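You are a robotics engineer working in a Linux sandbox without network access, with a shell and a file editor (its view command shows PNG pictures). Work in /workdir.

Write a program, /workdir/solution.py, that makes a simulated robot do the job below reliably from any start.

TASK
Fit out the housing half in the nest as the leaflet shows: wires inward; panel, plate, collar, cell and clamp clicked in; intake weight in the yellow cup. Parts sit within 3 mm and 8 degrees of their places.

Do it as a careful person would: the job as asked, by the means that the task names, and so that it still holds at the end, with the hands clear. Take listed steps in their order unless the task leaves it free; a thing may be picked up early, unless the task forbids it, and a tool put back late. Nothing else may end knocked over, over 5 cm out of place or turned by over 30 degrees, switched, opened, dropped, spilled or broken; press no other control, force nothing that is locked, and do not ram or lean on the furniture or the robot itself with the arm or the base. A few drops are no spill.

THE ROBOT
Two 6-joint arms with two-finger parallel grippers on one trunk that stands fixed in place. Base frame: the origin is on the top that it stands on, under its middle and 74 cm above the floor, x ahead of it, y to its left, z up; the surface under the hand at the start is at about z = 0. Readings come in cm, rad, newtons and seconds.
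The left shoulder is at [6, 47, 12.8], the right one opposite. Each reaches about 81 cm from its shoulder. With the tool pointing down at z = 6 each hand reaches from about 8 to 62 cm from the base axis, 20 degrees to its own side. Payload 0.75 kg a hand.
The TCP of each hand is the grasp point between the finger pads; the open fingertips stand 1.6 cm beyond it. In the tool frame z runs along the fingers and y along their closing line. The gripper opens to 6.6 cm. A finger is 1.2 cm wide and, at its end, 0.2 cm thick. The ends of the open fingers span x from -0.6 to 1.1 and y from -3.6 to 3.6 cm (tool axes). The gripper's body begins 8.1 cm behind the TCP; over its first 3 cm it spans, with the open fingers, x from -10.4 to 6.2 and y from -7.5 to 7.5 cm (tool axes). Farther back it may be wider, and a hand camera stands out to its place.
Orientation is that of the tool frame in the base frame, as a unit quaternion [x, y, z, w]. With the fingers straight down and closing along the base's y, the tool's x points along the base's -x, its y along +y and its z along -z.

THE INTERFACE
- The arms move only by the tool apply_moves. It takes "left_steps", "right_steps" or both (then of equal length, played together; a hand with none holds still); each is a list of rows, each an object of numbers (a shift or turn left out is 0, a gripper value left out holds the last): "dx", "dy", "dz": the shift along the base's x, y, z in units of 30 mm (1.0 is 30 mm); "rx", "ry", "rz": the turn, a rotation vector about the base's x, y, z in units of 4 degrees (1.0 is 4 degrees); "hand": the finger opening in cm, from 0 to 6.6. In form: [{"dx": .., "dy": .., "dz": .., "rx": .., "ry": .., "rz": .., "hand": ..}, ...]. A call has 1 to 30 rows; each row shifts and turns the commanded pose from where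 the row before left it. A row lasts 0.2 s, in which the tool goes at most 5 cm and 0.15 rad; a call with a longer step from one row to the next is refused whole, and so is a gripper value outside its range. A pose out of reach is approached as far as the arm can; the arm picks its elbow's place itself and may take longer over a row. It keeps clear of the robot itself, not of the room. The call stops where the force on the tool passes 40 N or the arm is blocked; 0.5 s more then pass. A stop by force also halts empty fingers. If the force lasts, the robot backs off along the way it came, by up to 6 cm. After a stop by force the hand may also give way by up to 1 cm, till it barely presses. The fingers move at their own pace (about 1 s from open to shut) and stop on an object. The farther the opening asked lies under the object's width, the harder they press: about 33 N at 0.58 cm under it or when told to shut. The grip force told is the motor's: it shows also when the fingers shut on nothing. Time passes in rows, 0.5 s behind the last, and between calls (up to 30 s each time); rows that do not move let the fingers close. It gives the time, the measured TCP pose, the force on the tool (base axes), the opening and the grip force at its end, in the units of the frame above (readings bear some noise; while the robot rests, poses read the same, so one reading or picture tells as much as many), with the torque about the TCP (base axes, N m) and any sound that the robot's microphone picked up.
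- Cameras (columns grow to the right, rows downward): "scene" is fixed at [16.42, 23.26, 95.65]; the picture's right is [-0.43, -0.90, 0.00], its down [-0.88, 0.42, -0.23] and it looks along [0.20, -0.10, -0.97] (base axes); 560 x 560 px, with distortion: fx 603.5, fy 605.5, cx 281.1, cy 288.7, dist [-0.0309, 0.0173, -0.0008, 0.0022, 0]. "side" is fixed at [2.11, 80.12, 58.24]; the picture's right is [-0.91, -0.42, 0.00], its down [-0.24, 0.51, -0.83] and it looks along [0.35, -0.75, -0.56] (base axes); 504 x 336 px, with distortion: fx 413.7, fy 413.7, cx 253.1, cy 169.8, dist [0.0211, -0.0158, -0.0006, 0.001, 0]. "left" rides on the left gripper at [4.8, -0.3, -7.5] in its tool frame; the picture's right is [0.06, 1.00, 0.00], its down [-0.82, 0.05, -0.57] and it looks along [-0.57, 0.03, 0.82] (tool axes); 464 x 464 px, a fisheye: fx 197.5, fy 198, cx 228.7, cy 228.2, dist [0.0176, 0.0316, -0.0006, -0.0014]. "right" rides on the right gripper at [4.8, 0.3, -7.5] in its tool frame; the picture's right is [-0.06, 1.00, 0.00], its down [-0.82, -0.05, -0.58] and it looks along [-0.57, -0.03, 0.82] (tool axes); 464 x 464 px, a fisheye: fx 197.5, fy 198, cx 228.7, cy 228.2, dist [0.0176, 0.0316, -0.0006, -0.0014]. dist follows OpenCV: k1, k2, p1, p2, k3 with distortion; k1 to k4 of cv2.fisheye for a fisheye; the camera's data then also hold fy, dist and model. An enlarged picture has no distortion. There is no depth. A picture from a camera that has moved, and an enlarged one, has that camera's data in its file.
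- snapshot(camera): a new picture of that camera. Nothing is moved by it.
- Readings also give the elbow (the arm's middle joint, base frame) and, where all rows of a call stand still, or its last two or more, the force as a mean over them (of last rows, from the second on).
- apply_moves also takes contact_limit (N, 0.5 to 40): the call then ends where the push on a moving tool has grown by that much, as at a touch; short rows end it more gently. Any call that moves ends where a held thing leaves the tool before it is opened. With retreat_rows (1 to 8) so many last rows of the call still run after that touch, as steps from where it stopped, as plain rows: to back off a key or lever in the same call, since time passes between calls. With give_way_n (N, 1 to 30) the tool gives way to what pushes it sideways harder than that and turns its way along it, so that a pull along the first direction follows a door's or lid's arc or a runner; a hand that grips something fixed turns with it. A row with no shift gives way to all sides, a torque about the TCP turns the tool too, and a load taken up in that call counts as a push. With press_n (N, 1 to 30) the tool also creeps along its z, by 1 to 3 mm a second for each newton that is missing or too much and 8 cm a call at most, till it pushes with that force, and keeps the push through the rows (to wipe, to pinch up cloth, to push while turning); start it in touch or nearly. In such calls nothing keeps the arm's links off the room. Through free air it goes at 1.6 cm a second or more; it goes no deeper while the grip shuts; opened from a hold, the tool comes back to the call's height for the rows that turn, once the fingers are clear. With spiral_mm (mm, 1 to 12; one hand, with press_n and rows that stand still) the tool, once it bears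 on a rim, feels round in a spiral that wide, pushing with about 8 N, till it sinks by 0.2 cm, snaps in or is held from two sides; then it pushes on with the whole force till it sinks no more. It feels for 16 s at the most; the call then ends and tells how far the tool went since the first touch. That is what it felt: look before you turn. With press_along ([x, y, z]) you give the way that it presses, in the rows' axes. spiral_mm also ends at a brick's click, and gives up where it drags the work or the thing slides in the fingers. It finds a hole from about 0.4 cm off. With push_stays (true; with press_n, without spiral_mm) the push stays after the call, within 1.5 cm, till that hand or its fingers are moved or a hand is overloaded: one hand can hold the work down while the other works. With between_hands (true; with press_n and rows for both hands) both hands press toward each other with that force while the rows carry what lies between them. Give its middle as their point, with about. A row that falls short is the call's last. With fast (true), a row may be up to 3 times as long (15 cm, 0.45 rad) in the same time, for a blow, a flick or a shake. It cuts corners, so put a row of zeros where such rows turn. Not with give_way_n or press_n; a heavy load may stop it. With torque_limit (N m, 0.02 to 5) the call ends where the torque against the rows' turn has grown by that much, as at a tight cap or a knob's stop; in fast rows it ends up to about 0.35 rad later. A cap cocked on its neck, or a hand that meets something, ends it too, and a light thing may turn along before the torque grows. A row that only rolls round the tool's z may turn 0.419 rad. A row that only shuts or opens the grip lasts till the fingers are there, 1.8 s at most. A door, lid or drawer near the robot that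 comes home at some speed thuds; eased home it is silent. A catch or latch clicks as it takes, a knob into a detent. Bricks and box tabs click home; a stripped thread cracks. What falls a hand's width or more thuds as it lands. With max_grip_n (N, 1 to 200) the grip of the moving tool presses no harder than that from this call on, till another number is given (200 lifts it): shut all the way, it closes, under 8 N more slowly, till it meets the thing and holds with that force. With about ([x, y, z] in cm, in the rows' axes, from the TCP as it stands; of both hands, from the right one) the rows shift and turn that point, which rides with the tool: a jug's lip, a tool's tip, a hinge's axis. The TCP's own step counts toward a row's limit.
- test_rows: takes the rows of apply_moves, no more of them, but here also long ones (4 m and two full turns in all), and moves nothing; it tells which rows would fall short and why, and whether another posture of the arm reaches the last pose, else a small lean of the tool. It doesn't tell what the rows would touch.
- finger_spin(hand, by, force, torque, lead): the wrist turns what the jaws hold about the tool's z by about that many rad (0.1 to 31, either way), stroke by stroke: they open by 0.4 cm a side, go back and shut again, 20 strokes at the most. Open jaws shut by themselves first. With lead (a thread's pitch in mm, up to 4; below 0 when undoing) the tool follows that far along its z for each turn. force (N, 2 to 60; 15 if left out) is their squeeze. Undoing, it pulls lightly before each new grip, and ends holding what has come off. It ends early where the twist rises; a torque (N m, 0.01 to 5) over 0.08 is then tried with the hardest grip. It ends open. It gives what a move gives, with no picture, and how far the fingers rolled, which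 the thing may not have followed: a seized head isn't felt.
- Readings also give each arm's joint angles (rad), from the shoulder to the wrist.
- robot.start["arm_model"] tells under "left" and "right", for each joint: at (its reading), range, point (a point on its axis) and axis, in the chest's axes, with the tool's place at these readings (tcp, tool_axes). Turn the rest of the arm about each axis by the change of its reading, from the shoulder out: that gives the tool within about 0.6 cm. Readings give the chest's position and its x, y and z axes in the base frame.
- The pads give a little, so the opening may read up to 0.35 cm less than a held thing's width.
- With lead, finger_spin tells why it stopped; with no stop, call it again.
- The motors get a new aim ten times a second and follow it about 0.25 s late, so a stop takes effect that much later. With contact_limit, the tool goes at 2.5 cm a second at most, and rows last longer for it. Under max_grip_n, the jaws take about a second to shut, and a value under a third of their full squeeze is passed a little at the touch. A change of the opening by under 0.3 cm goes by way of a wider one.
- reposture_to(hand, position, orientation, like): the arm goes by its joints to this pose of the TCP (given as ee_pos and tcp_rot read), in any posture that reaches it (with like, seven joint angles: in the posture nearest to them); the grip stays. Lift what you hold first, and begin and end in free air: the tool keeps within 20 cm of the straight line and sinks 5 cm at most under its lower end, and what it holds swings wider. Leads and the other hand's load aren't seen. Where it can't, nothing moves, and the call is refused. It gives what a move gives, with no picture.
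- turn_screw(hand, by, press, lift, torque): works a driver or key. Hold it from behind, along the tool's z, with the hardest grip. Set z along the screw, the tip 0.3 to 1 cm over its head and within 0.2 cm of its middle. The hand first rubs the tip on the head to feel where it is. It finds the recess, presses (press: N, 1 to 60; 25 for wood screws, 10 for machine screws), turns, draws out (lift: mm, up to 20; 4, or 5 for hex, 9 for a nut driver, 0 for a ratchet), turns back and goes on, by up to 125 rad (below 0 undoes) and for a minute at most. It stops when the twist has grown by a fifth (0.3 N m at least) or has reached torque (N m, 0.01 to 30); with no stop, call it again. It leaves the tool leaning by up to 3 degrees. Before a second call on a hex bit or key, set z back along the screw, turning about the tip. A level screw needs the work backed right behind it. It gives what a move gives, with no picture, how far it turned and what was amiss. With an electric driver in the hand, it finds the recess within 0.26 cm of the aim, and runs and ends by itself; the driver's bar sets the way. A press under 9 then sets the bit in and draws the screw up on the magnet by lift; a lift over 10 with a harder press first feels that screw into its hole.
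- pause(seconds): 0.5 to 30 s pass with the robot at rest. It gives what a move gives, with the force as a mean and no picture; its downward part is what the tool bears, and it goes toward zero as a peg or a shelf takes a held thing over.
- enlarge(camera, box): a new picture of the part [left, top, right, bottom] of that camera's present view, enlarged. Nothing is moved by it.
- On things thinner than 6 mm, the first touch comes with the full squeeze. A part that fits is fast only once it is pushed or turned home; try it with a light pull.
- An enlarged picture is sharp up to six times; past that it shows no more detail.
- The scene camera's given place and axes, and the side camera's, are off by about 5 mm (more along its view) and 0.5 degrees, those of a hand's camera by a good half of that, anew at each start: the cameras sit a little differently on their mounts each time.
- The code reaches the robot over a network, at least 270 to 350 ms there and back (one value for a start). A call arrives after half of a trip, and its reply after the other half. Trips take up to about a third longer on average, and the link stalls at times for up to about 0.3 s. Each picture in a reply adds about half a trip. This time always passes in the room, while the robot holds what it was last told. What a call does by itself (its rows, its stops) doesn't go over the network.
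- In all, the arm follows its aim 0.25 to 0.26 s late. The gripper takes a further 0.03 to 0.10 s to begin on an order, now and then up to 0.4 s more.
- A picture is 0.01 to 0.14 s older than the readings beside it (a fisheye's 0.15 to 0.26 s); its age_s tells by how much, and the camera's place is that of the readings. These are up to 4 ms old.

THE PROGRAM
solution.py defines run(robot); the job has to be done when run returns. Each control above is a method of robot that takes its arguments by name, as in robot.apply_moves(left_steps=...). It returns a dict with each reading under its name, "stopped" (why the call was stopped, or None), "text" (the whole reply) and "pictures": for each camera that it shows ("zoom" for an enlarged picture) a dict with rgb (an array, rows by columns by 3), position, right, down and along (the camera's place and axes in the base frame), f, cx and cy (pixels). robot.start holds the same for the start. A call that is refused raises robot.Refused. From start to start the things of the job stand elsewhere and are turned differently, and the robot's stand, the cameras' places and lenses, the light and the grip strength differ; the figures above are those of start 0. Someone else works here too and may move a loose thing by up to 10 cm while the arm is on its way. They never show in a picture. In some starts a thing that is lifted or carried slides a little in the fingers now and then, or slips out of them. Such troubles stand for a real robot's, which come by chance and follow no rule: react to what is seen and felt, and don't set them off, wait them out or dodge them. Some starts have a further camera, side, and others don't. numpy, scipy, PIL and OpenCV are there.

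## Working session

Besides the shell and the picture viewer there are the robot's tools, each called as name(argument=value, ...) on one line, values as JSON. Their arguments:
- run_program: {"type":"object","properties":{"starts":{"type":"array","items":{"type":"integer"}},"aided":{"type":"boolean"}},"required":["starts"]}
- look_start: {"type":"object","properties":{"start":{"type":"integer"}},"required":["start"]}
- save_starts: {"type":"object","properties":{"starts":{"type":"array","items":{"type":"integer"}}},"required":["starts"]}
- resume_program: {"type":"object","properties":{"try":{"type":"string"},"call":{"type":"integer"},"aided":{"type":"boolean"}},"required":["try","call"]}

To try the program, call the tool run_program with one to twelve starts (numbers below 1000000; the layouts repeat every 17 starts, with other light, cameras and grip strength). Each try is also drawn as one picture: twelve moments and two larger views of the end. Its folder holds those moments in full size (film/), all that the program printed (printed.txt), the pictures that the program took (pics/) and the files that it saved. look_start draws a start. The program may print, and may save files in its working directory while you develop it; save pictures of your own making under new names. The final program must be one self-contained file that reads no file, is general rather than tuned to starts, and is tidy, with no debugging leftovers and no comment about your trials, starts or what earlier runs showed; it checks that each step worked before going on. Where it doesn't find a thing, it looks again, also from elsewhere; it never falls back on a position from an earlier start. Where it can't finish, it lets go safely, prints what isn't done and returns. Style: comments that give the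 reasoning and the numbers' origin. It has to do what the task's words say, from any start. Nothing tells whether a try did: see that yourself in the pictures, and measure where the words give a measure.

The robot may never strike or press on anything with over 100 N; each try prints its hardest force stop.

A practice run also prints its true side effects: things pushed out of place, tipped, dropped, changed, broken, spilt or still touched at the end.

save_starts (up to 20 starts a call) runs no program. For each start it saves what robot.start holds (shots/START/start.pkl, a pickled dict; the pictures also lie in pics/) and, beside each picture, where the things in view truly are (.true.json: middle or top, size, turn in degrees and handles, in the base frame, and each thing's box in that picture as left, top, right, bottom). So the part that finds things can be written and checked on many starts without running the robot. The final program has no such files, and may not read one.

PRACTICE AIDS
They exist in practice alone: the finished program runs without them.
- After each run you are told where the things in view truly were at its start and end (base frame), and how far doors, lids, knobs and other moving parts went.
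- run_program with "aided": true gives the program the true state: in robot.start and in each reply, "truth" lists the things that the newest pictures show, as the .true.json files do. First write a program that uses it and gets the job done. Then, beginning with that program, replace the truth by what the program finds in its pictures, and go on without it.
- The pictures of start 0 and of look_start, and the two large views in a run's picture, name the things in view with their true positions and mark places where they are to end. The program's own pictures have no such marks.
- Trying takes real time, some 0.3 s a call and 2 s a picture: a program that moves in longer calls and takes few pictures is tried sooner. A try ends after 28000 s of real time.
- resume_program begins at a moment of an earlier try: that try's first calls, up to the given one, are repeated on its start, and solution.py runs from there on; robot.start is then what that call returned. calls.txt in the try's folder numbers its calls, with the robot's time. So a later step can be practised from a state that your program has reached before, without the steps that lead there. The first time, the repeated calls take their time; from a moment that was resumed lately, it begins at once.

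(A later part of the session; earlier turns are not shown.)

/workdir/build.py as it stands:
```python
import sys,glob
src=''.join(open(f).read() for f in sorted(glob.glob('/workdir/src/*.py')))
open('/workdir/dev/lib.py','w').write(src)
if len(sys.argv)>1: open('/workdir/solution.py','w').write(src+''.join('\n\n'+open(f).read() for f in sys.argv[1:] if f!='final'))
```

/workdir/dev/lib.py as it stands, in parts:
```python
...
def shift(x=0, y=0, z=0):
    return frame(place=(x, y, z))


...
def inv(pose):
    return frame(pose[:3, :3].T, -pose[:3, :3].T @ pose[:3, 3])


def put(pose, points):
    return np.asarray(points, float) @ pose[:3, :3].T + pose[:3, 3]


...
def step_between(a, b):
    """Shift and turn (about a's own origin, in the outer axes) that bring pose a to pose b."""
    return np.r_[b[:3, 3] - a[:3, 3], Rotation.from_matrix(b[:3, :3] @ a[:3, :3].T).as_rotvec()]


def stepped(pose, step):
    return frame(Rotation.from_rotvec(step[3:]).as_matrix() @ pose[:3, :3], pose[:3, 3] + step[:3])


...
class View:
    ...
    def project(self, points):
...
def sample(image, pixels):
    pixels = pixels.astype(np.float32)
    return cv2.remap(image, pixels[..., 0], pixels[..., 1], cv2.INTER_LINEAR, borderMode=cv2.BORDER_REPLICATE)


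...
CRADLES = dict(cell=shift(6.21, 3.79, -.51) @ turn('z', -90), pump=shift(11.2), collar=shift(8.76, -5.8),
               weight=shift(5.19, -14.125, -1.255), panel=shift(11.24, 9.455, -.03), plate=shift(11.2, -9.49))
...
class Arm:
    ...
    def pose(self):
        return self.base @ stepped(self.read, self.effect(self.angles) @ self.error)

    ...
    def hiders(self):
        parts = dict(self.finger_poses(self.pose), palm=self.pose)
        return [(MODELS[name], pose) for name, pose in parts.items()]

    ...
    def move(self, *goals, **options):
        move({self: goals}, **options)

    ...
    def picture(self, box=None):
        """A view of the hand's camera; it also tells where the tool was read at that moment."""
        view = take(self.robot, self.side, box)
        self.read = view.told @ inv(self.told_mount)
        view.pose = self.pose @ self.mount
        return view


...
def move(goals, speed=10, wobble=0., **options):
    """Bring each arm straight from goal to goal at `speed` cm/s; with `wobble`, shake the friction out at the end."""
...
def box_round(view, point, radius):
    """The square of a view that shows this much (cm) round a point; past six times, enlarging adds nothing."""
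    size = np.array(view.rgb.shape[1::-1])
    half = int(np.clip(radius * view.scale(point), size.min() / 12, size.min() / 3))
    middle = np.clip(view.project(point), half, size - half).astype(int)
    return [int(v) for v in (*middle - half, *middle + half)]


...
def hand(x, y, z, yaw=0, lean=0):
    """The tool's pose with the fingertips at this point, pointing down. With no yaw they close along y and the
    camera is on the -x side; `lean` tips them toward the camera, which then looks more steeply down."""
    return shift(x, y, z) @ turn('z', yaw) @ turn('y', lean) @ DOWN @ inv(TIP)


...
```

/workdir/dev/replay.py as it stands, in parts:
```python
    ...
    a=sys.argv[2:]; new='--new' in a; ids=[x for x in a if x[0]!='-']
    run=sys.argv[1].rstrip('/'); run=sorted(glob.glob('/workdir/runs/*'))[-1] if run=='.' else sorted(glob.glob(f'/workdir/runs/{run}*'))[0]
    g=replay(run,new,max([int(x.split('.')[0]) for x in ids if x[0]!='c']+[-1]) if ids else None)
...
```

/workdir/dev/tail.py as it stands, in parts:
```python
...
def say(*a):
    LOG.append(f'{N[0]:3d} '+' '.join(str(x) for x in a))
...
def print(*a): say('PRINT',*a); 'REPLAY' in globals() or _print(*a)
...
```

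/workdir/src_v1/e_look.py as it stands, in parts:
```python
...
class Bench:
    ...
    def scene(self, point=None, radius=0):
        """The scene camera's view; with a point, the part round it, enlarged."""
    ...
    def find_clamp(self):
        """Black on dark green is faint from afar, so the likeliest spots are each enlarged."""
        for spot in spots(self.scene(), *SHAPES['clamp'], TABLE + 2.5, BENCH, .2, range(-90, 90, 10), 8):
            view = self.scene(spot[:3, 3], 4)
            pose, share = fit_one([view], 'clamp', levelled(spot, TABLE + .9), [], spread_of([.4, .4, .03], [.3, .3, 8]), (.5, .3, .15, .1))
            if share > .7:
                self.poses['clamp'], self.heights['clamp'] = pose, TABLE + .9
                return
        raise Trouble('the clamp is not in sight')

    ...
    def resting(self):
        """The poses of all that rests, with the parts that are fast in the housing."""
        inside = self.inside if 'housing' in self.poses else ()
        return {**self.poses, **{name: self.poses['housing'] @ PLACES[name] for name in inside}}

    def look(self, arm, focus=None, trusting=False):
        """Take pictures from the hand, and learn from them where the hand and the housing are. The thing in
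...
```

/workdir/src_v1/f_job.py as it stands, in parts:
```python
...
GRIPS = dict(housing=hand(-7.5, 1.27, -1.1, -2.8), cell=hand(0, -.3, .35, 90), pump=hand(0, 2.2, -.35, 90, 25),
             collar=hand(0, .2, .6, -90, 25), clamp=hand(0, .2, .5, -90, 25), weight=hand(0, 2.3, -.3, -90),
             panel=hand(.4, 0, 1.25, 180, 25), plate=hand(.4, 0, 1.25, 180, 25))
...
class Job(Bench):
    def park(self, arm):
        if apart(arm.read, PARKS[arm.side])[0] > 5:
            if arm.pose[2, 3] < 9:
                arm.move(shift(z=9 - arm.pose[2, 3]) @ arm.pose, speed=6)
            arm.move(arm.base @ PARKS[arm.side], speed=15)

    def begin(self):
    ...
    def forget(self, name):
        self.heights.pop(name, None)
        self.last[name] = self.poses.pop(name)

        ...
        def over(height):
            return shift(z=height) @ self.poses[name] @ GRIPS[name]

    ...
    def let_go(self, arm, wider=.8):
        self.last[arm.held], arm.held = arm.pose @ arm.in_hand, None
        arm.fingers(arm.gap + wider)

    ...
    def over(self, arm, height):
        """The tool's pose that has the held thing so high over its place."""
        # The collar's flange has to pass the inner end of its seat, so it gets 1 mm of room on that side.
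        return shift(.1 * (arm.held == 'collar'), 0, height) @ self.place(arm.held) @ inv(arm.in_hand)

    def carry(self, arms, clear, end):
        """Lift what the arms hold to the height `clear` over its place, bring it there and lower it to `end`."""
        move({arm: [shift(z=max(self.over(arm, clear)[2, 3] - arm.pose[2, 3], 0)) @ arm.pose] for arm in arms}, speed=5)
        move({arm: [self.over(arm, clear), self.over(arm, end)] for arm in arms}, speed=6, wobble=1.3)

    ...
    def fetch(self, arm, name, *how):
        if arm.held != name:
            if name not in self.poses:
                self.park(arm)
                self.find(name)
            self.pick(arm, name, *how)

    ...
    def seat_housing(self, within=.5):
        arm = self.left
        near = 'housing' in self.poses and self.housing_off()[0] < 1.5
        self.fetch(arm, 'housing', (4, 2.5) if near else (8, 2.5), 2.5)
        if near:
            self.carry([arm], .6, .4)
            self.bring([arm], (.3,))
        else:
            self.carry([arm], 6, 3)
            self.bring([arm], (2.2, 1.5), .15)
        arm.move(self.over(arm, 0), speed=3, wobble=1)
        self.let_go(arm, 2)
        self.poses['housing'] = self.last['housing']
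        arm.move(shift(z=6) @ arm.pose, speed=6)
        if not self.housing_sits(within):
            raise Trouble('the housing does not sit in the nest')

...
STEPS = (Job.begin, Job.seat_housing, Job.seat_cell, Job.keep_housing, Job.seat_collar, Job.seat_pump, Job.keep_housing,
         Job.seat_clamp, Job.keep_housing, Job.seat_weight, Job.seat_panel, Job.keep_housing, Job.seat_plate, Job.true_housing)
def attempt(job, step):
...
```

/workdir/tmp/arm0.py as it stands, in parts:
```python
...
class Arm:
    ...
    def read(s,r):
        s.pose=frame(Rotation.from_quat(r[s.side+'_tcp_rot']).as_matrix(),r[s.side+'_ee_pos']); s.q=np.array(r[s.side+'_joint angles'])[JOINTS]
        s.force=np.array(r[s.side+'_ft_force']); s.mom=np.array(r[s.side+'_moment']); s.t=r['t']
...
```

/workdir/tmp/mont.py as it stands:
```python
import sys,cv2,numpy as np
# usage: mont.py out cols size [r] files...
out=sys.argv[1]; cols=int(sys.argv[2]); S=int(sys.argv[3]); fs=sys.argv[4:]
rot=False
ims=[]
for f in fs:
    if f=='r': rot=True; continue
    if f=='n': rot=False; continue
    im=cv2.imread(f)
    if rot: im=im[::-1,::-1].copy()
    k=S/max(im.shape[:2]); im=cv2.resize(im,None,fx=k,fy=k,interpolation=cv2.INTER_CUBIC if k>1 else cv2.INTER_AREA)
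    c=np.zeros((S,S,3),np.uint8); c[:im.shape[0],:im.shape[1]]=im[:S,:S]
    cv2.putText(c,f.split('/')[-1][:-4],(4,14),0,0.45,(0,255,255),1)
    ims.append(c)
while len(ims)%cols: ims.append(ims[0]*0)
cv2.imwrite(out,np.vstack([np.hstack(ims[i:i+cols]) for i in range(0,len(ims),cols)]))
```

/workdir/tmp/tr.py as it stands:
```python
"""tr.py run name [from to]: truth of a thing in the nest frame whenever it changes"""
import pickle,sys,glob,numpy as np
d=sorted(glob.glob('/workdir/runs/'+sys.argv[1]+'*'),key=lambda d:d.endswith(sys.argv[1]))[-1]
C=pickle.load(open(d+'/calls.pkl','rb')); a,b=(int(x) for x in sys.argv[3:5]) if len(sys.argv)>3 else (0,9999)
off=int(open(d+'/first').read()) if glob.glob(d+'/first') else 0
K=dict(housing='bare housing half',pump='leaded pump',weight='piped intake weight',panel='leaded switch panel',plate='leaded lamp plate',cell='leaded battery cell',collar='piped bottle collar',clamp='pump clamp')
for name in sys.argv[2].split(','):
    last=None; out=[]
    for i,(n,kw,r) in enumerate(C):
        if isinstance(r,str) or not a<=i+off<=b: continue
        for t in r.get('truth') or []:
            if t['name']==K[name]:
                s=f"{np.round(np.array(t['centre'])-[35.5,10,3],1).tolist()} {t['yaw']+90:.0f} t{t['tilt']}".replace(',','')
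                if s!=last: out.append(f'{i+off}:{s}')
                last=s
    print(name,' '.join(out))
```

```bash
cd /workdir && for s in 6 7; do python3 tmp/tr.py 025_start$s cell 0 9999 | cut -c1-900; done; python3 tmp/tr.py 025_start6 housing 20 80; ./L 20 runs/025_start7 | awk '$1<=62' | grep -v " fit "; python3 tmp/tr.py 025_start9 panel 140 170;  python3 tmp/tr.py 025_start5 housing 30 250
```

```text
cell 0:[6.2 3.8 -0.5] -90 t0 61:[6.2 3.9 -0.5] 270 t0 62:[6.2 3.9 -0.5] 270 t1 63:[6.0 4.1 2.4] 270 t1 64:[-9.9 8.3 3.9] 0 t1 65:[-10.1 8.5 2.6] 1 t1 68:[-10.1 8.0 1.1] 0 t1 71:[-10.1 8.0 0.4] 0 t1 72:[-10.0 8.3 -0.5] 0 t0 106:[-10.0 8.2 -0.5] 0 t0 112:[-9.9 8.2 -0.4] 0 t0 113:[-9.9 8.2 -0.5] 0 t0 136:[-9.9 8.2 -0.6] -1 t36 137:[-9.9 8.2 -0.6] -1 t39 138:[-9.9 8.2 -0.6] -1 t40 139:[-9.9 8.2 -0.5] 0 t40 140:[-9.9 8.3 -0.5] 0 t39 147:[-9.9 8.2 -0.6] -3 t74 148:[-9.9 8.3 -0.5] -5 t85 149:[-9.7 8.7 -0.5] 178 t141 150:[-9.7 8.7 -0.5] 178 t142 153:[-9.5 8.8 -0.5] 177 t142
cell 0:[6.2 3.8 -0.5] -90 t0 41:[6.2 4.0 -0.5] -89 t0 42:[6.2 3.9 -0.5] -89 t0 43:[6.2 4.0 2.5] -89 t1 44:[-10.0 8.3 3.8] 1 t1 45:[-10.2 8.3 2.4] 1 t1 46:[-10.1 8.3 2.4] 1 t1 48:[-10.1 8.1 1.3] 1 t0 51:[-10.1 8.2 0.3] 1 t0 52:[-10.0 8.3 -0.4] 1 t0 88:[-9.9 8.2 -0.2] 0 t0 89:[-9.9 8.2 -0.4] 1 t0 95:[-9.9 8.3 -0.4] 0 t0 113:[-9.9 8.3 -0.6] -1 t38 114:[-9.9 8.3 -0.6] -1 t43 115:[-9.9 8.3 -0.6] -1 t73 116:[-9.9 8.3 -0.5] 0 t74 117:[-9.9 8.3 -0.5] 0 t73 124:[-9.9 8.3 -0.6] 178 t111 125:[-9.9 8.3 -0.5] 177 t135 126:[-9.9 8.4 -0.6] 178 t146 127:[-9.9 8.4 -0.5] 178 t146
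housing 20:[-7.9 22.0 -2.2] 29 t2 29:[-7.9 22.0 -2.2] 30 t3 30:[-8.9 21.9 -2.2] 32 t2 42:[-8.9 22.0 -2.2] 31 t2 43:[-9.0 22.1 4.6] 31 t2 44:[-5.9 -0.2 1.4] 0 t1 45:[-5.8 -0.3 1.4] 0 t1 47:[-6.1 0.0 1.1] 0 t0 49:[-6.1 0.1 0.3] 0 t1 50:[-6.0 0.0 0.5] 0 t0 51:[-6.0 0.0 -1.0] 0 t0 72:[-6.0 0.1 -1.0] 0 t0
 23 settle 1 [-0.08 0.04 0.12]
 25 settle 1 [0 0.07 0.01]
 26 fingers left 0 -> 1.44 tip [0.42 25.92 -2.31 -0.17 -2.12 8.31]
 31 settle 1 [0.08 0.1 0.02]
 33 settle 1 [-0.01 0.05 0.08]
 35 fingers left 3.45 -> 3.4 tip [-7.46 1.23 -0.88 -0.16 -0.02 -2.66]
 37 STEP 2 seat_cell
 41 settle 1 [0.02 0.02 0.05]
 42 fingers left 0 -> 4.89 tip [5.95 3.8 -0.09 -0.09 0.05 0.02]
 48 settle 1 [-0.12 -0.1 0.12]
 51 settle 1 [-0.05 0.02 -0.02]
 52 TEXT None heard: snap
 52 press 9 True off [0.06 0.11 0.01] F [3.4 -2.8 -1.2]
 53 fingers left 5.69 -> 5.7 tip [-9.9 7.98 -0.03 0.14 -0.16 90.18]
 54 STEP 3 keep_housing
 55 STEP 4 seat_collar
 62 settle 3 [-0.05 0.09 -0.14]
panel 140:[11.2 9.4 0.0] 0 t1 149:[11.2 9.3 0.0] -1 t3 150:[11.0 8.4 0.0] 0 t48
housing 30:[-5.8 0.1 1.2] 1 t3 31:[-5.9 0.0 1.4] 0 t1 33:[-6.1 0.2 0.4] 0 t1 34:[-6.0 0.1 0.4] 0 t3 35:[-5.9 0.0 -0.8] 0 t1 36:[-5.9 0.0 -1.0] 0 t0 53:[-6.0 0.1 -1.0] -1 t0 54:[-6.1 0.2 -1.0] -1 t0 55:[-6.1 0.1 -1.0] 0 t0 91:[-6.0 0.1 -0.9] -1 t0 92:[-6.0 0.1 -1.0] -1 t0 98:[-6.1 0.1 -1.0] -1 t0 101:[-6.1 0.1 -1.0] -2 t0 102:[-5.9 0.2 -1.0] -2 t0 103:[-6.0 0.2 -1.0] -2 t0 114:[-6.2 0.3 -0.9] -2 t0 115:[-6.0 0.1 -0.8] 0 t0 117:[-5.9 0.0 -0.8] 0 t0 118:[-6.0 0.0 -1.0] 0 t0 173:[-6.0 0.1 -1.0] 0 t0 174:[-6.0 0.0 -1.0] 0 t0 184:[-5.8 0.1 -1.0] -1 t0 191:[-5.8 0.1 -0.8] -1 t1 192:[-5.7 0.1 -1.0] -1 t0 202:[-5.8 0.2 -1.0] -1 t0 203:[-5.8 0.2 -0.9] -1 t0 204:[-5.8 0.1 -0.7] 0 t1 208:[-5.9 0.1 -0.8] 0 t1 209:[-5.9 0.1 -1.0] 0 t0 210:[-5.7 0.1 -1.0] 0 t0 221:[-5.7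 0.1 -1.0] -1 t0 222:[-5.9 0.2 -0.9] -1 t1 224:[-5.8 0.1 -0.8] 0 t1 225:[-5.9 0.1 -0.8] 0 t1 226:[-5.8 0.1 -1.0] 0 t0 227:[-5.7 0.1 -1.0] 0 t0
```

```bash
cd /workdir && ./L 104 runs/025_start7 | awk '$1<=117' | cut -c1-180; ./L 126 runs/025_start6 | awk '$1<=139' | grep -E "clamp|settle" | cut -c1-180; ./R 025_start7 c107 c108 c109
```

```text
104 fit 41 v1 clamp 0.44/38 [20.86 -26.98 -2.1 -0.01 0 -91.04]
105 fit 42 v1 clamp 1.00/53 [-10.92 8.16 -2.1 0 0 -0.51]
108 fit 43 v1 housing 0.78/197 [-0.07 0.01 0.02 0.05 0.21 -0.48] | nest 0.87/186 [-0.04 0.48 0.02 0.04 1.21 -0.06]
109 fit 44 v2 housing 0.90/560 [-0.02 -0.03 0 -0.23 -0.02 -0.5] | clamp 0.80/80 [-10.81 8.06 -2.1 0 0 -0.63] | nest 0.87/185 [-0.02 0.01 -0.04 -0.13 -0.1 0]
110 settle 1 [-0.04 -0.01 0.02]
111 fit 45 v1 housing 0.87/241 [-0.07 0.03 0 0.07 0.11 -0.45] | nest 0.88/116 [0.05 -0.03 0.01 -0.05 0.02 -0.04]
112 fit 46 v2 housing 0.93/543 [-0.05 0.02 0 -0.14 -0.01 -0.5] | clamp 0.77/80 [-10.83 8.19 -2.1 0 0 -0.57] | nest 0.89/159 [-0.01 -0.01 -0.01 -0.23 -0.1 0.06]
116 TEXT stopped in row 6 (left hand): the force on the tool passed its limit at 40 N (the readings are from after the stop); the commanded pose is now the measured one stops so fa
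116 PRINT seat_clamp stopped in row 6 (left hand): the force on the tool passed its limit at 40 N (the readings are from after the stop); the commanded pose is now the measured one
117 TEXT None stops so far: 1, the hardest at 40 N
128 fit 65 v1 clamp 1.00/46 [-10.83 8.1 -2.1 0 0 -0.37]
132 fit 67 v2 housing 0.88/546 [0.09 -0.07 0 -0.26 -0.04 -0.3] | clamp 0.76/74 [-10.72 7.98 -2.1 0.01 0 -0.36] | nest 0.83/190 [-0.02 0.02 -0.05 -0.17 -0.11 0.01]
133 settle 1 [-0.01 0 0.1]
135 fit 69 v2 housing 0.91/540 [0.07 -0.03 0.01 -0.27 0.04 -0.23] | clamp 0.73/74 [-10.75 8.11 -2.1 0 0 -0.45] | nest 0.90/217 [-0.01 -0.02 -0.02 -0.09 -0.1 0]
139 PRINT seat_clamp stopped in row 6 (left hand): the force on the tool passed its limit at 40 N (the readings are from after the stop); the commanded pose is now the measured oneTraceback (most recent call last):
  File "/workdir/dev/replay.py", line 43, in <module>
    if ids: draw(g,ids,2)
            ~~~~^^^^^^^^^
  File "/workdir/dev/replay.py", line 32, in draw
    im=cv2.imread(g['WHERE'][int(i[1:])])[::-1,::-1,::-1].copy(); cv2.putText(im,i,(4,14),0,.5,(255,255,0),1); ims.append(im); continue
                  ~~~~~~~~~~^^^^^^^^^^^^
KeyError: 107
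```

View /workdir/tmp/m.png

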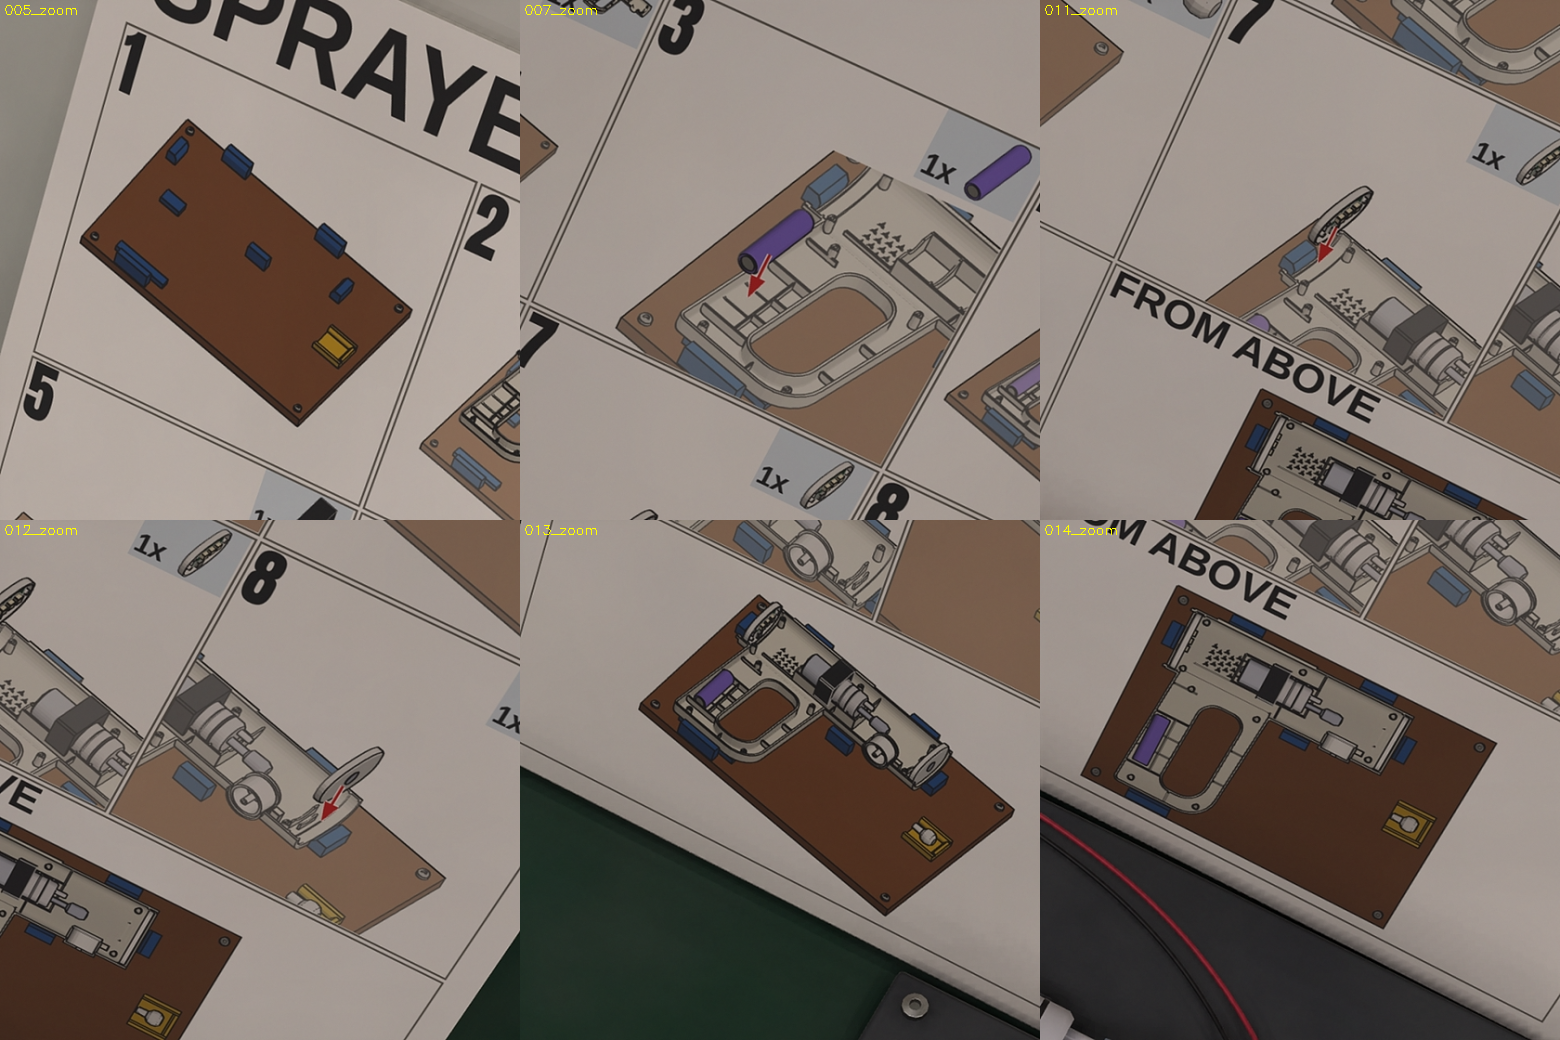

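```bash
cd /workdir && sed -i "s|sorted(glob.glob(f'/workdir/runs/{run}\*'))\[0\]|sorted(glob.glob(f'/workdir/runs/{run}*'),key=len)[0]|" dev/replay.py; ./L 176 runs/025_start5 | cut -c1-170 | awk '$1<=213'; python3 tmp/mont.py tmp/m.png 3 520 $(ls runs/025_start5/pics/*zoom.png | tail -2) $(ls runs/025_start9/pics/*zoom.png | tail -3 | head -1)
```

```text
176 fit 71 v1 housing 0.60/125 [0.02 -0.02 0.02 -0.06 0.33 -0.04] | nest 0.72/141 [0.05 0.06 0.06 0.06 0.05 -0.05]
176 STEP 12 seat_plate
179 fit 72 v1 housing 0.63/51 [-0.02 -0.04 0 -0.06 0.03 -0.18] | nest 0.62/56 [-0.01 -0.06 0.07 -0.06 0.01 -0.08]
179 fit 73 v1 housing 0.63/51 [-0.02 -0.04 0 -0.06 0.03 -0.17] | nest 0.60/55 [-0.02 -0.07 0.07 -0.05 -0.01 -0.09]
179 fit 74 v1 housing 0.63/51 [-0.02 -0.04 0 -0.06 0.03 -0.17] | nest 0.59/54 [-0.02 -0.07 0.07 -0.05 -0.01 -0.09]
179 fit 75 v1 housing 0.63/51 [-0.02 -0.04 0 -0.06 0.03 -0.17] | nest 0.62/56 [-0.02 -0.06 0.07 -0.05 0 -0.09]
179 fit 76 v1 housing 0.63/51 [-0.02 -0.04 0 -0.06 0.03 -0.17] | nest 0.60/55 [-0.02 -0.07 0.07 -0.05 -0.01 -0.09]
180 fit 77 v2 housing 0.62/50 [-0.04 -0.05 0 -0.05 0.03 -0.18] | plate 0.98/215 [11.33 -9.55 0 0.02 -0.01 2.93] | nest 0.62/56 [0.01 0.02 -0.03 0.01 0.05 0.02]
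181 settle 1 [-0.11 0.03 -0.09]
182 fingers left 0 -> 0.41 tip [11.59 -9.52 1.13 -0.09 24.8 -177.1]
185 fit 78 v1 housing 0.73/124 [0.13 -0.1 0.01 -0.03 0.11 -1.07] | nest 0.71/100 [0.04 0.02 0.12 -0.04 0.26 -0.16]
186 fit 79 v2 housing 0.79/196 [0.18 -0.06 0.01 -0.02 0.14 -1.4] | plate 0.77/58 [-0.06 -9.35 1.72 0.47 -0.13 -0.32] | nest 0.81/211 [-0.03 -0.08 -0.06 0.13 -0.01 0.1]
187 settle 1 [0.17 0.03 0.03]
188 fit 80 v1 housing 0.73/132 [0.15 -0.05 0.01 0.01 0.04 -1.11] | nest 0.71/93 [0.03 0.03 0.03 0.1 -0.05 0]
189 fit 81 v2 housing 0.77/206 [0.18 -0.08 0.01 0 0.11 -1.33] | plate 0.81/59 [0.02 -9.64 1.03 -0.59 0.08 -1.36] | nest 0.79/197 [-0.04 -0.01 -0.03 0.13 -0.06 0.05]
190 settle 1 [0.02 0.06 -0.03]
191 TEXT None heard: snap
191 press 9 True off [-0.02 0.12 0.16] F [-0.7 0.4 0.2]
192 fingers left 1.21 -> 1.16 tip [0.1 -9.57 1.27 0.22 24.74 178.76]
193 STEP 13 true_housing
194 fit 82 v1 housing 0.51/88 [0.22 -0.04 0.04 -0.34 0.81 -0.53] | nest 0.76/117 [0.04 0.03 0.02 -0.29 0.02 -0.08]
194 fit 83 v1 housing 0.47/83 [0.21 0.27 0.07 -0.26 -0.82 -0.49] | nest 0.72/114 [0.04 0.03 0.02 -0.26 -0.01 -0.08]
197 fit 84 v1 housing 0.94/296 [0.27 -0.09 0.14 0.38 -0.16 -0.75] | nest 0.92/144 [-0.57 0.15 -0.27 -0.11 0.17 0.38]
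198 settle 1 [-0.21 0.01 -0.25]
199 fit 85 v1 housing 0.98/312 [0.27 -0.13 0.14 0.55 -0.28 -0.82] | nest 0.87/110 [0 0 0 -0.04 0.07 0.05]
201 settle 2 [-0.06 0.13 -0.03]
202 fingers left 0 -> 1.44 tip [-7.3 1.35 -1 0.52 -0.08 -3.5]
205 fit 86 v1 housing 0.92/287 [0.16 0.05 0.32 -0.34 0.14 -0.35] | nest 0.98/88 [0.04 -0.06 0.02 0.1 0.04 -0.09]
208 settle 3 [0.08 0.06 -0.01]
210 fingers left 3.44 -> 3.4 tip [-7.82 1.18 -0.99 0.23 -0.38 -2.5]
212 fit 87 v1 housing 0.91/276 [0.33 0 0.17 0.34 -0.11 -0.15] | nest 0.92/144 [-0.02 0.04 -0.01 -0.11 -0.01 -0.01]
212 PRINT true_housing the housing does not sit in the nest
```

View /workdir/tmp/m.png

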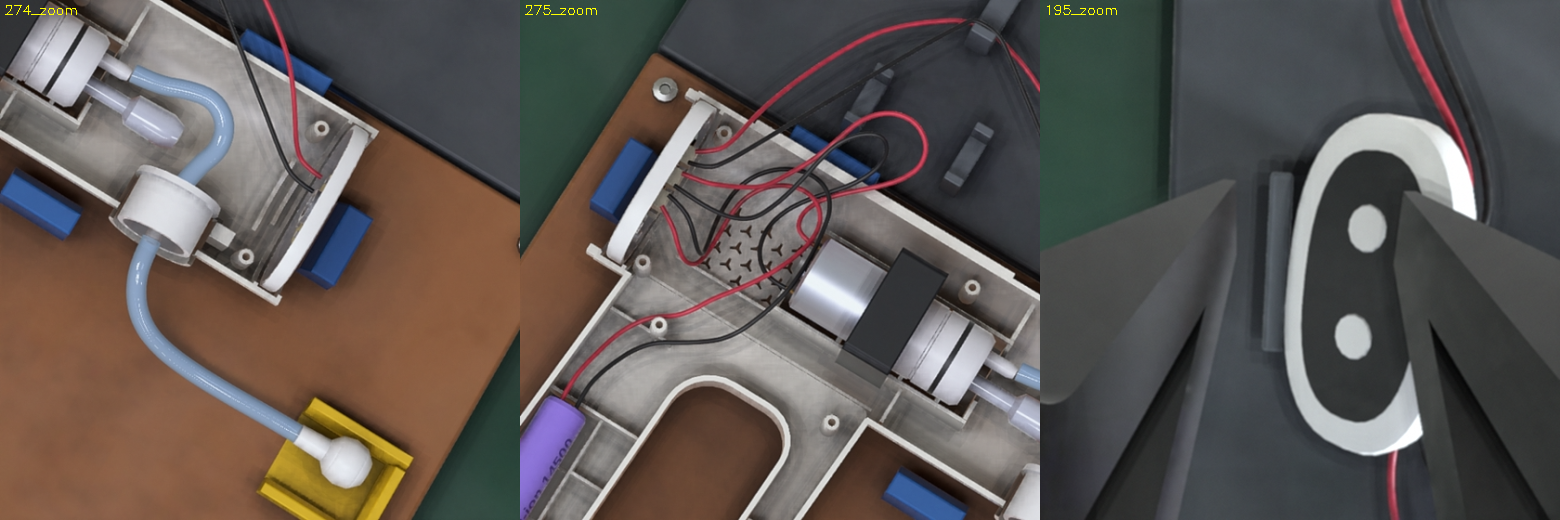

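```bash
cd /workdir && cat tmp/ortho.py | head -30; python3 - <<'E'
import pickle,glob,numpy as np
for d in ['024_start3','025_start4','025_start5','025_start8']:
    C=pickle.load(open(f'/workdir/runs/{d}/calls.pkl','rb'))
    last={}
    for n,kw,r in C:
        if isinstance(r,str): continue
        for t in r.get('truth') or []:
            if 'lamp wire' in t['name']: last[t['name']]=(np.array(t['corners'])-[35.5,10,3]).round(1).tolist()
    print(d,last)
E
python3 tmp/mont.py tmp/m.png 3 520 $(ls runs/025_start4/pics/*zoom.png | tail -1) $(ls runs/025_start8/pics/*zoom.png | tail -1) $(ls runs/025_start5/pics/*left.png | tail -9 | head -1)
```

```text
import sys; sys.path.insert(0,'/workdir/dev')
from replay import *
def ortho(v,x0,x1,y0,y1,z,k=40):
    xs,ys=np.arange(x0,x1,1/k),np.arange(y1,y0,-1/k)
    P=np.stack(np.broadcast_arrays(xs[None],ys[:,None],z),-1); u=v.project(P).astype(np.float32)
    im=cv2.remap(v.rgb,u[...,0],u[...,1],cv2.INTER_CUBIC)
    for x in range(int(np.ceil(x0)),int(x1)+1): cv2.putText(im,str(x),(int((x-x0)*k)-5,10),0,.35,(255,255,0),1); im[12:18,min(int((x-x0)*k),im.shape[1]-1)]=(255,255,0)
    for y in range(int(np.ceil(y0)),int(y1)+1): cv2.putText(im,str(y),(8,int((y1-y)*k)+4),0,.35,(255,255,0),1); im[min(int((y1-y)*k),im.shape[0]-1),:6]=(255,255,0)
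    return im
024_start3 {'black lamp wire': [[0.4, -9.2, 0.6], [0.4, -9.2, 0.6], [6.7, 7.1, -1.9], [0.9, 9.0, 0.8]], 'red lamp wire': [[0.9, -9.2, 0.6], [0.9, -9.2, 0.6], [9.5, 4.8, -0.5], [1.3, 9.0, 0.8]]}
025_start4 {'black lamp wire': [[0.2, -9.1, 0.6], [0.2, -9.1, 0.6], [6.7, 7.1, -1.8], [0.8, 9.1, 0.8]], 'red lamp wire': [[0.7, -9.1, 0.6], [0.7, -9.1, 0.6], [9.5, 4.8, -0.5], [1.2, 9.1, 0.8]]}
025_start5 {'black lamp wire': [[0.6, -9.1, 0.6], [0.6, -9.1, 0.6], [10.0, 4.1, -0.3], [1.1, 9.1, 0.8]], 'red lamp wire': [[1.1, -9.1, 0.6], [1.1, -9.1, 0.6], [9.0, 5.6, -0.8], [1.5, 9.1, 0.8]]}
025_start8 {'black lamp wire': [[0.2, -9.2, 0.6], [0.2, -9.2, 0.6], [6.7, 7.1, -1.8], [0.9, 8.9, 0.8]], 'red lamp wire': [[0.7, -9.2, 0.6], [0.7, -9.2, 0.6], [9.5, 4.7, -0.5], [1.3, 8.9, 0.8]]}
```

View /workdir/tmp/m.png

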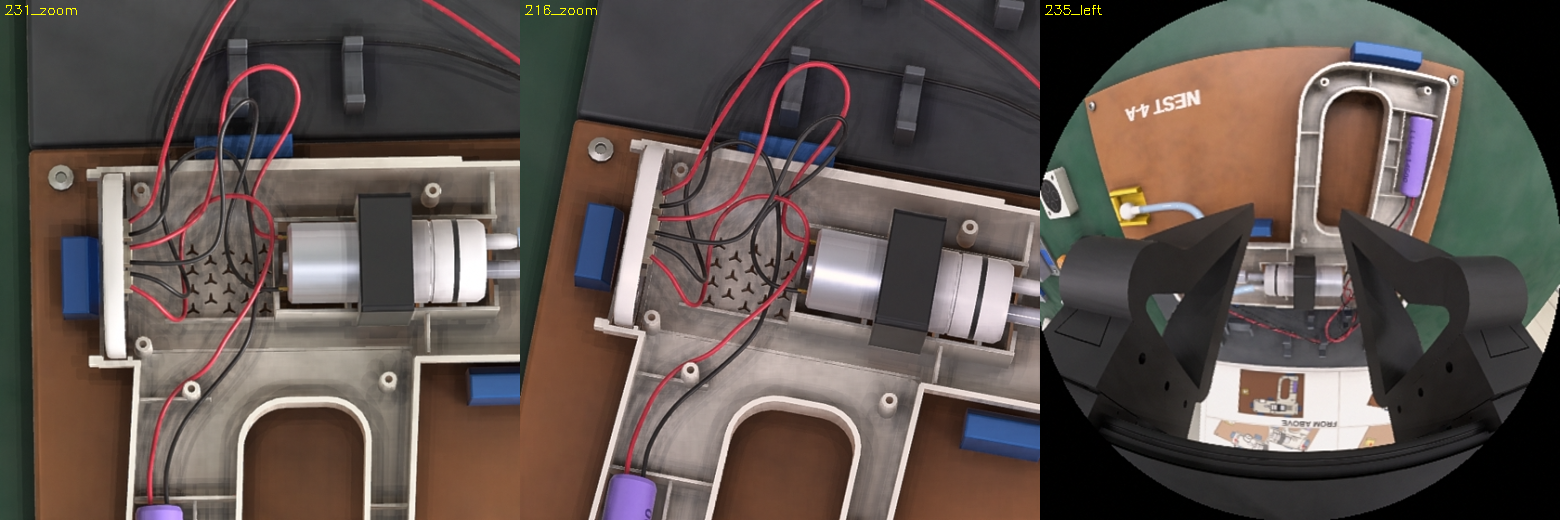

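```bash
cd /workdir
python3 - <<'E'
p='src/e_look.py'; s=open(p).read()
s=s.replace("""            if share > .7:
                self.poses['clamp']""","""            # The purple cell lacks green too, but is not dark.
            if share > .7 and np.ptp(sample(view.rgb, view.project(put(pose, [[[0, 0, 1.6]]]))).astype(int)) < 30:
                self.poses['clamp']""")
open(p,'w').write(s)
p='src/f_job.py'; s=open(p).read()
s=s.replace("self.carry([arm], 6, 3)","self.carry([arm], 4.5, 3)")
open(p,'w').write(s)
E
sed -i 's/grep -v "heard: snap"/grep -vE "heard: snap|None stops so"/' S
cat > tmp/drops.py <<'E'
def survey(j,name,at,tag):
    L,R=j.arms; views=[]; hid=[]
    for a in j.arms:
        if not a.held: a.move(shift(z=5)@a.pose if a.pose[2,3]<7 else a.pose,speed=6)
    if not R.held: j.park(R)
    if not L.held:
        x,y=at[:2,3]
        for P in (hand(x-3,y+3,4.5,90,25),hand(x-4,y-2,4.5,180,25)):
            try:
                L.move(P,gap=6.6); j.look(L); v=L.picture(); z=L.picture(box_round(v,np.array([x,y,-1]),7)); views+=[v,z]; hid+=[L.hiders()]*2
            except Trouble as t: say('TROUBLE',t)
        j.park(L)
    views.append(j.scene(np.array([*at[:2,3],-1]),7)); hid.append([])
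    tr=j.robot.calls[-1][2].get('truth')
    pickle.dump(dict(name=name,at=at,views=[v.__dict__ for v in views],hiders=[[(k,P) for k,(m,P) in zip(('finger','thumb','palm'),h)] for h in hid],resting=j.resting(),truth=tr,tag=tag),open(f'drop_{name}.pkl','wb'))
    for t in tr:
        if name in t['name'].split()[-1]: say('PRINT DROP',name,tag,(np.array(t['centre'])-[35.5,10,3]).round(1),t['yaw']+90,'tilt',t['tilt'])
def drop(j,arms,arm,clear,rng):
    name=arm.held; f=rng.uniform(0,1) if rng.uniform()<.4 else 0; h=clear if f else rng.uniform(1.5,clear)
    ups={a:shift(z=j.over(a,clear)[2,3]-a.pose[2,3]-(clear-h))@a.pose for a in arms}
    move({a:[ups[a],stepped(ups[a],f*step_between(ups[a],j.over(a,clear)))] for a in arms},speed=6)
    at=arm.pose@arm.in_hand; j.let_go(arm,.4); return at,f'h{h:.1f} f{f:.2f}'
def main(robot):
    rng=np.random.default_rng(int(abs(robot.start['left_ee_pos'][0])*100+abs(robot.start['pictures']['scene']['position'][0])*1000))
    j=Job(robot); L,R=j.arms
    j.begin(); attempt(j,Job.seat_housing)
    if rng.uniform()<.5:
        j.fetch(L,'cell'); survey(j,'cell',*drop(j,[L],L,4,rng))
        j.fetch(L,'clamp',(6,2.5)); survey(j,'clamp',*drop(j,[L],L,4,rng))
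        j.fetch(L,'pump'); R.move(shift(0,-14,11)@CRADLES['collar']@GRIPS['collar'],speed=15); j.fetch(R,'collar'); j.forget('weight')
        a,b=(L,R) if rng.uniform()<.5 else (R,L); name=a.held
        at,tag=drop(j,[L,R],a,5,rng)
        a.move(shift(z=3)@a.pose@shift(z=-5)); j.scene(at[:3,3],7)
        other=b.held; b.move(shift(z=4)@CRADLES[other]@inv(b.in_hand),speed=4); b.move(shift(z=.3)@CRADLES[other]@inv(b.in_hand),speed=3,wobble=1.3); j.let_go(b); b.move(shift(z=3)@b.pose@shift(z=-3))
        survey(j,name,shift(*CRADLES[name][:3,3]/2+at[:3,3]/2),tag)
    else:
        for st in STEPS[2:7]: attempt(j,st)
        for name in ('panel','plate'):
            j.fetch(L,name); survey(j,name,*drop(j,[L],L,4.5,rng))
E
python3 build.py dev/tail.py tmp/drops.py
```

```text
(no output)
```

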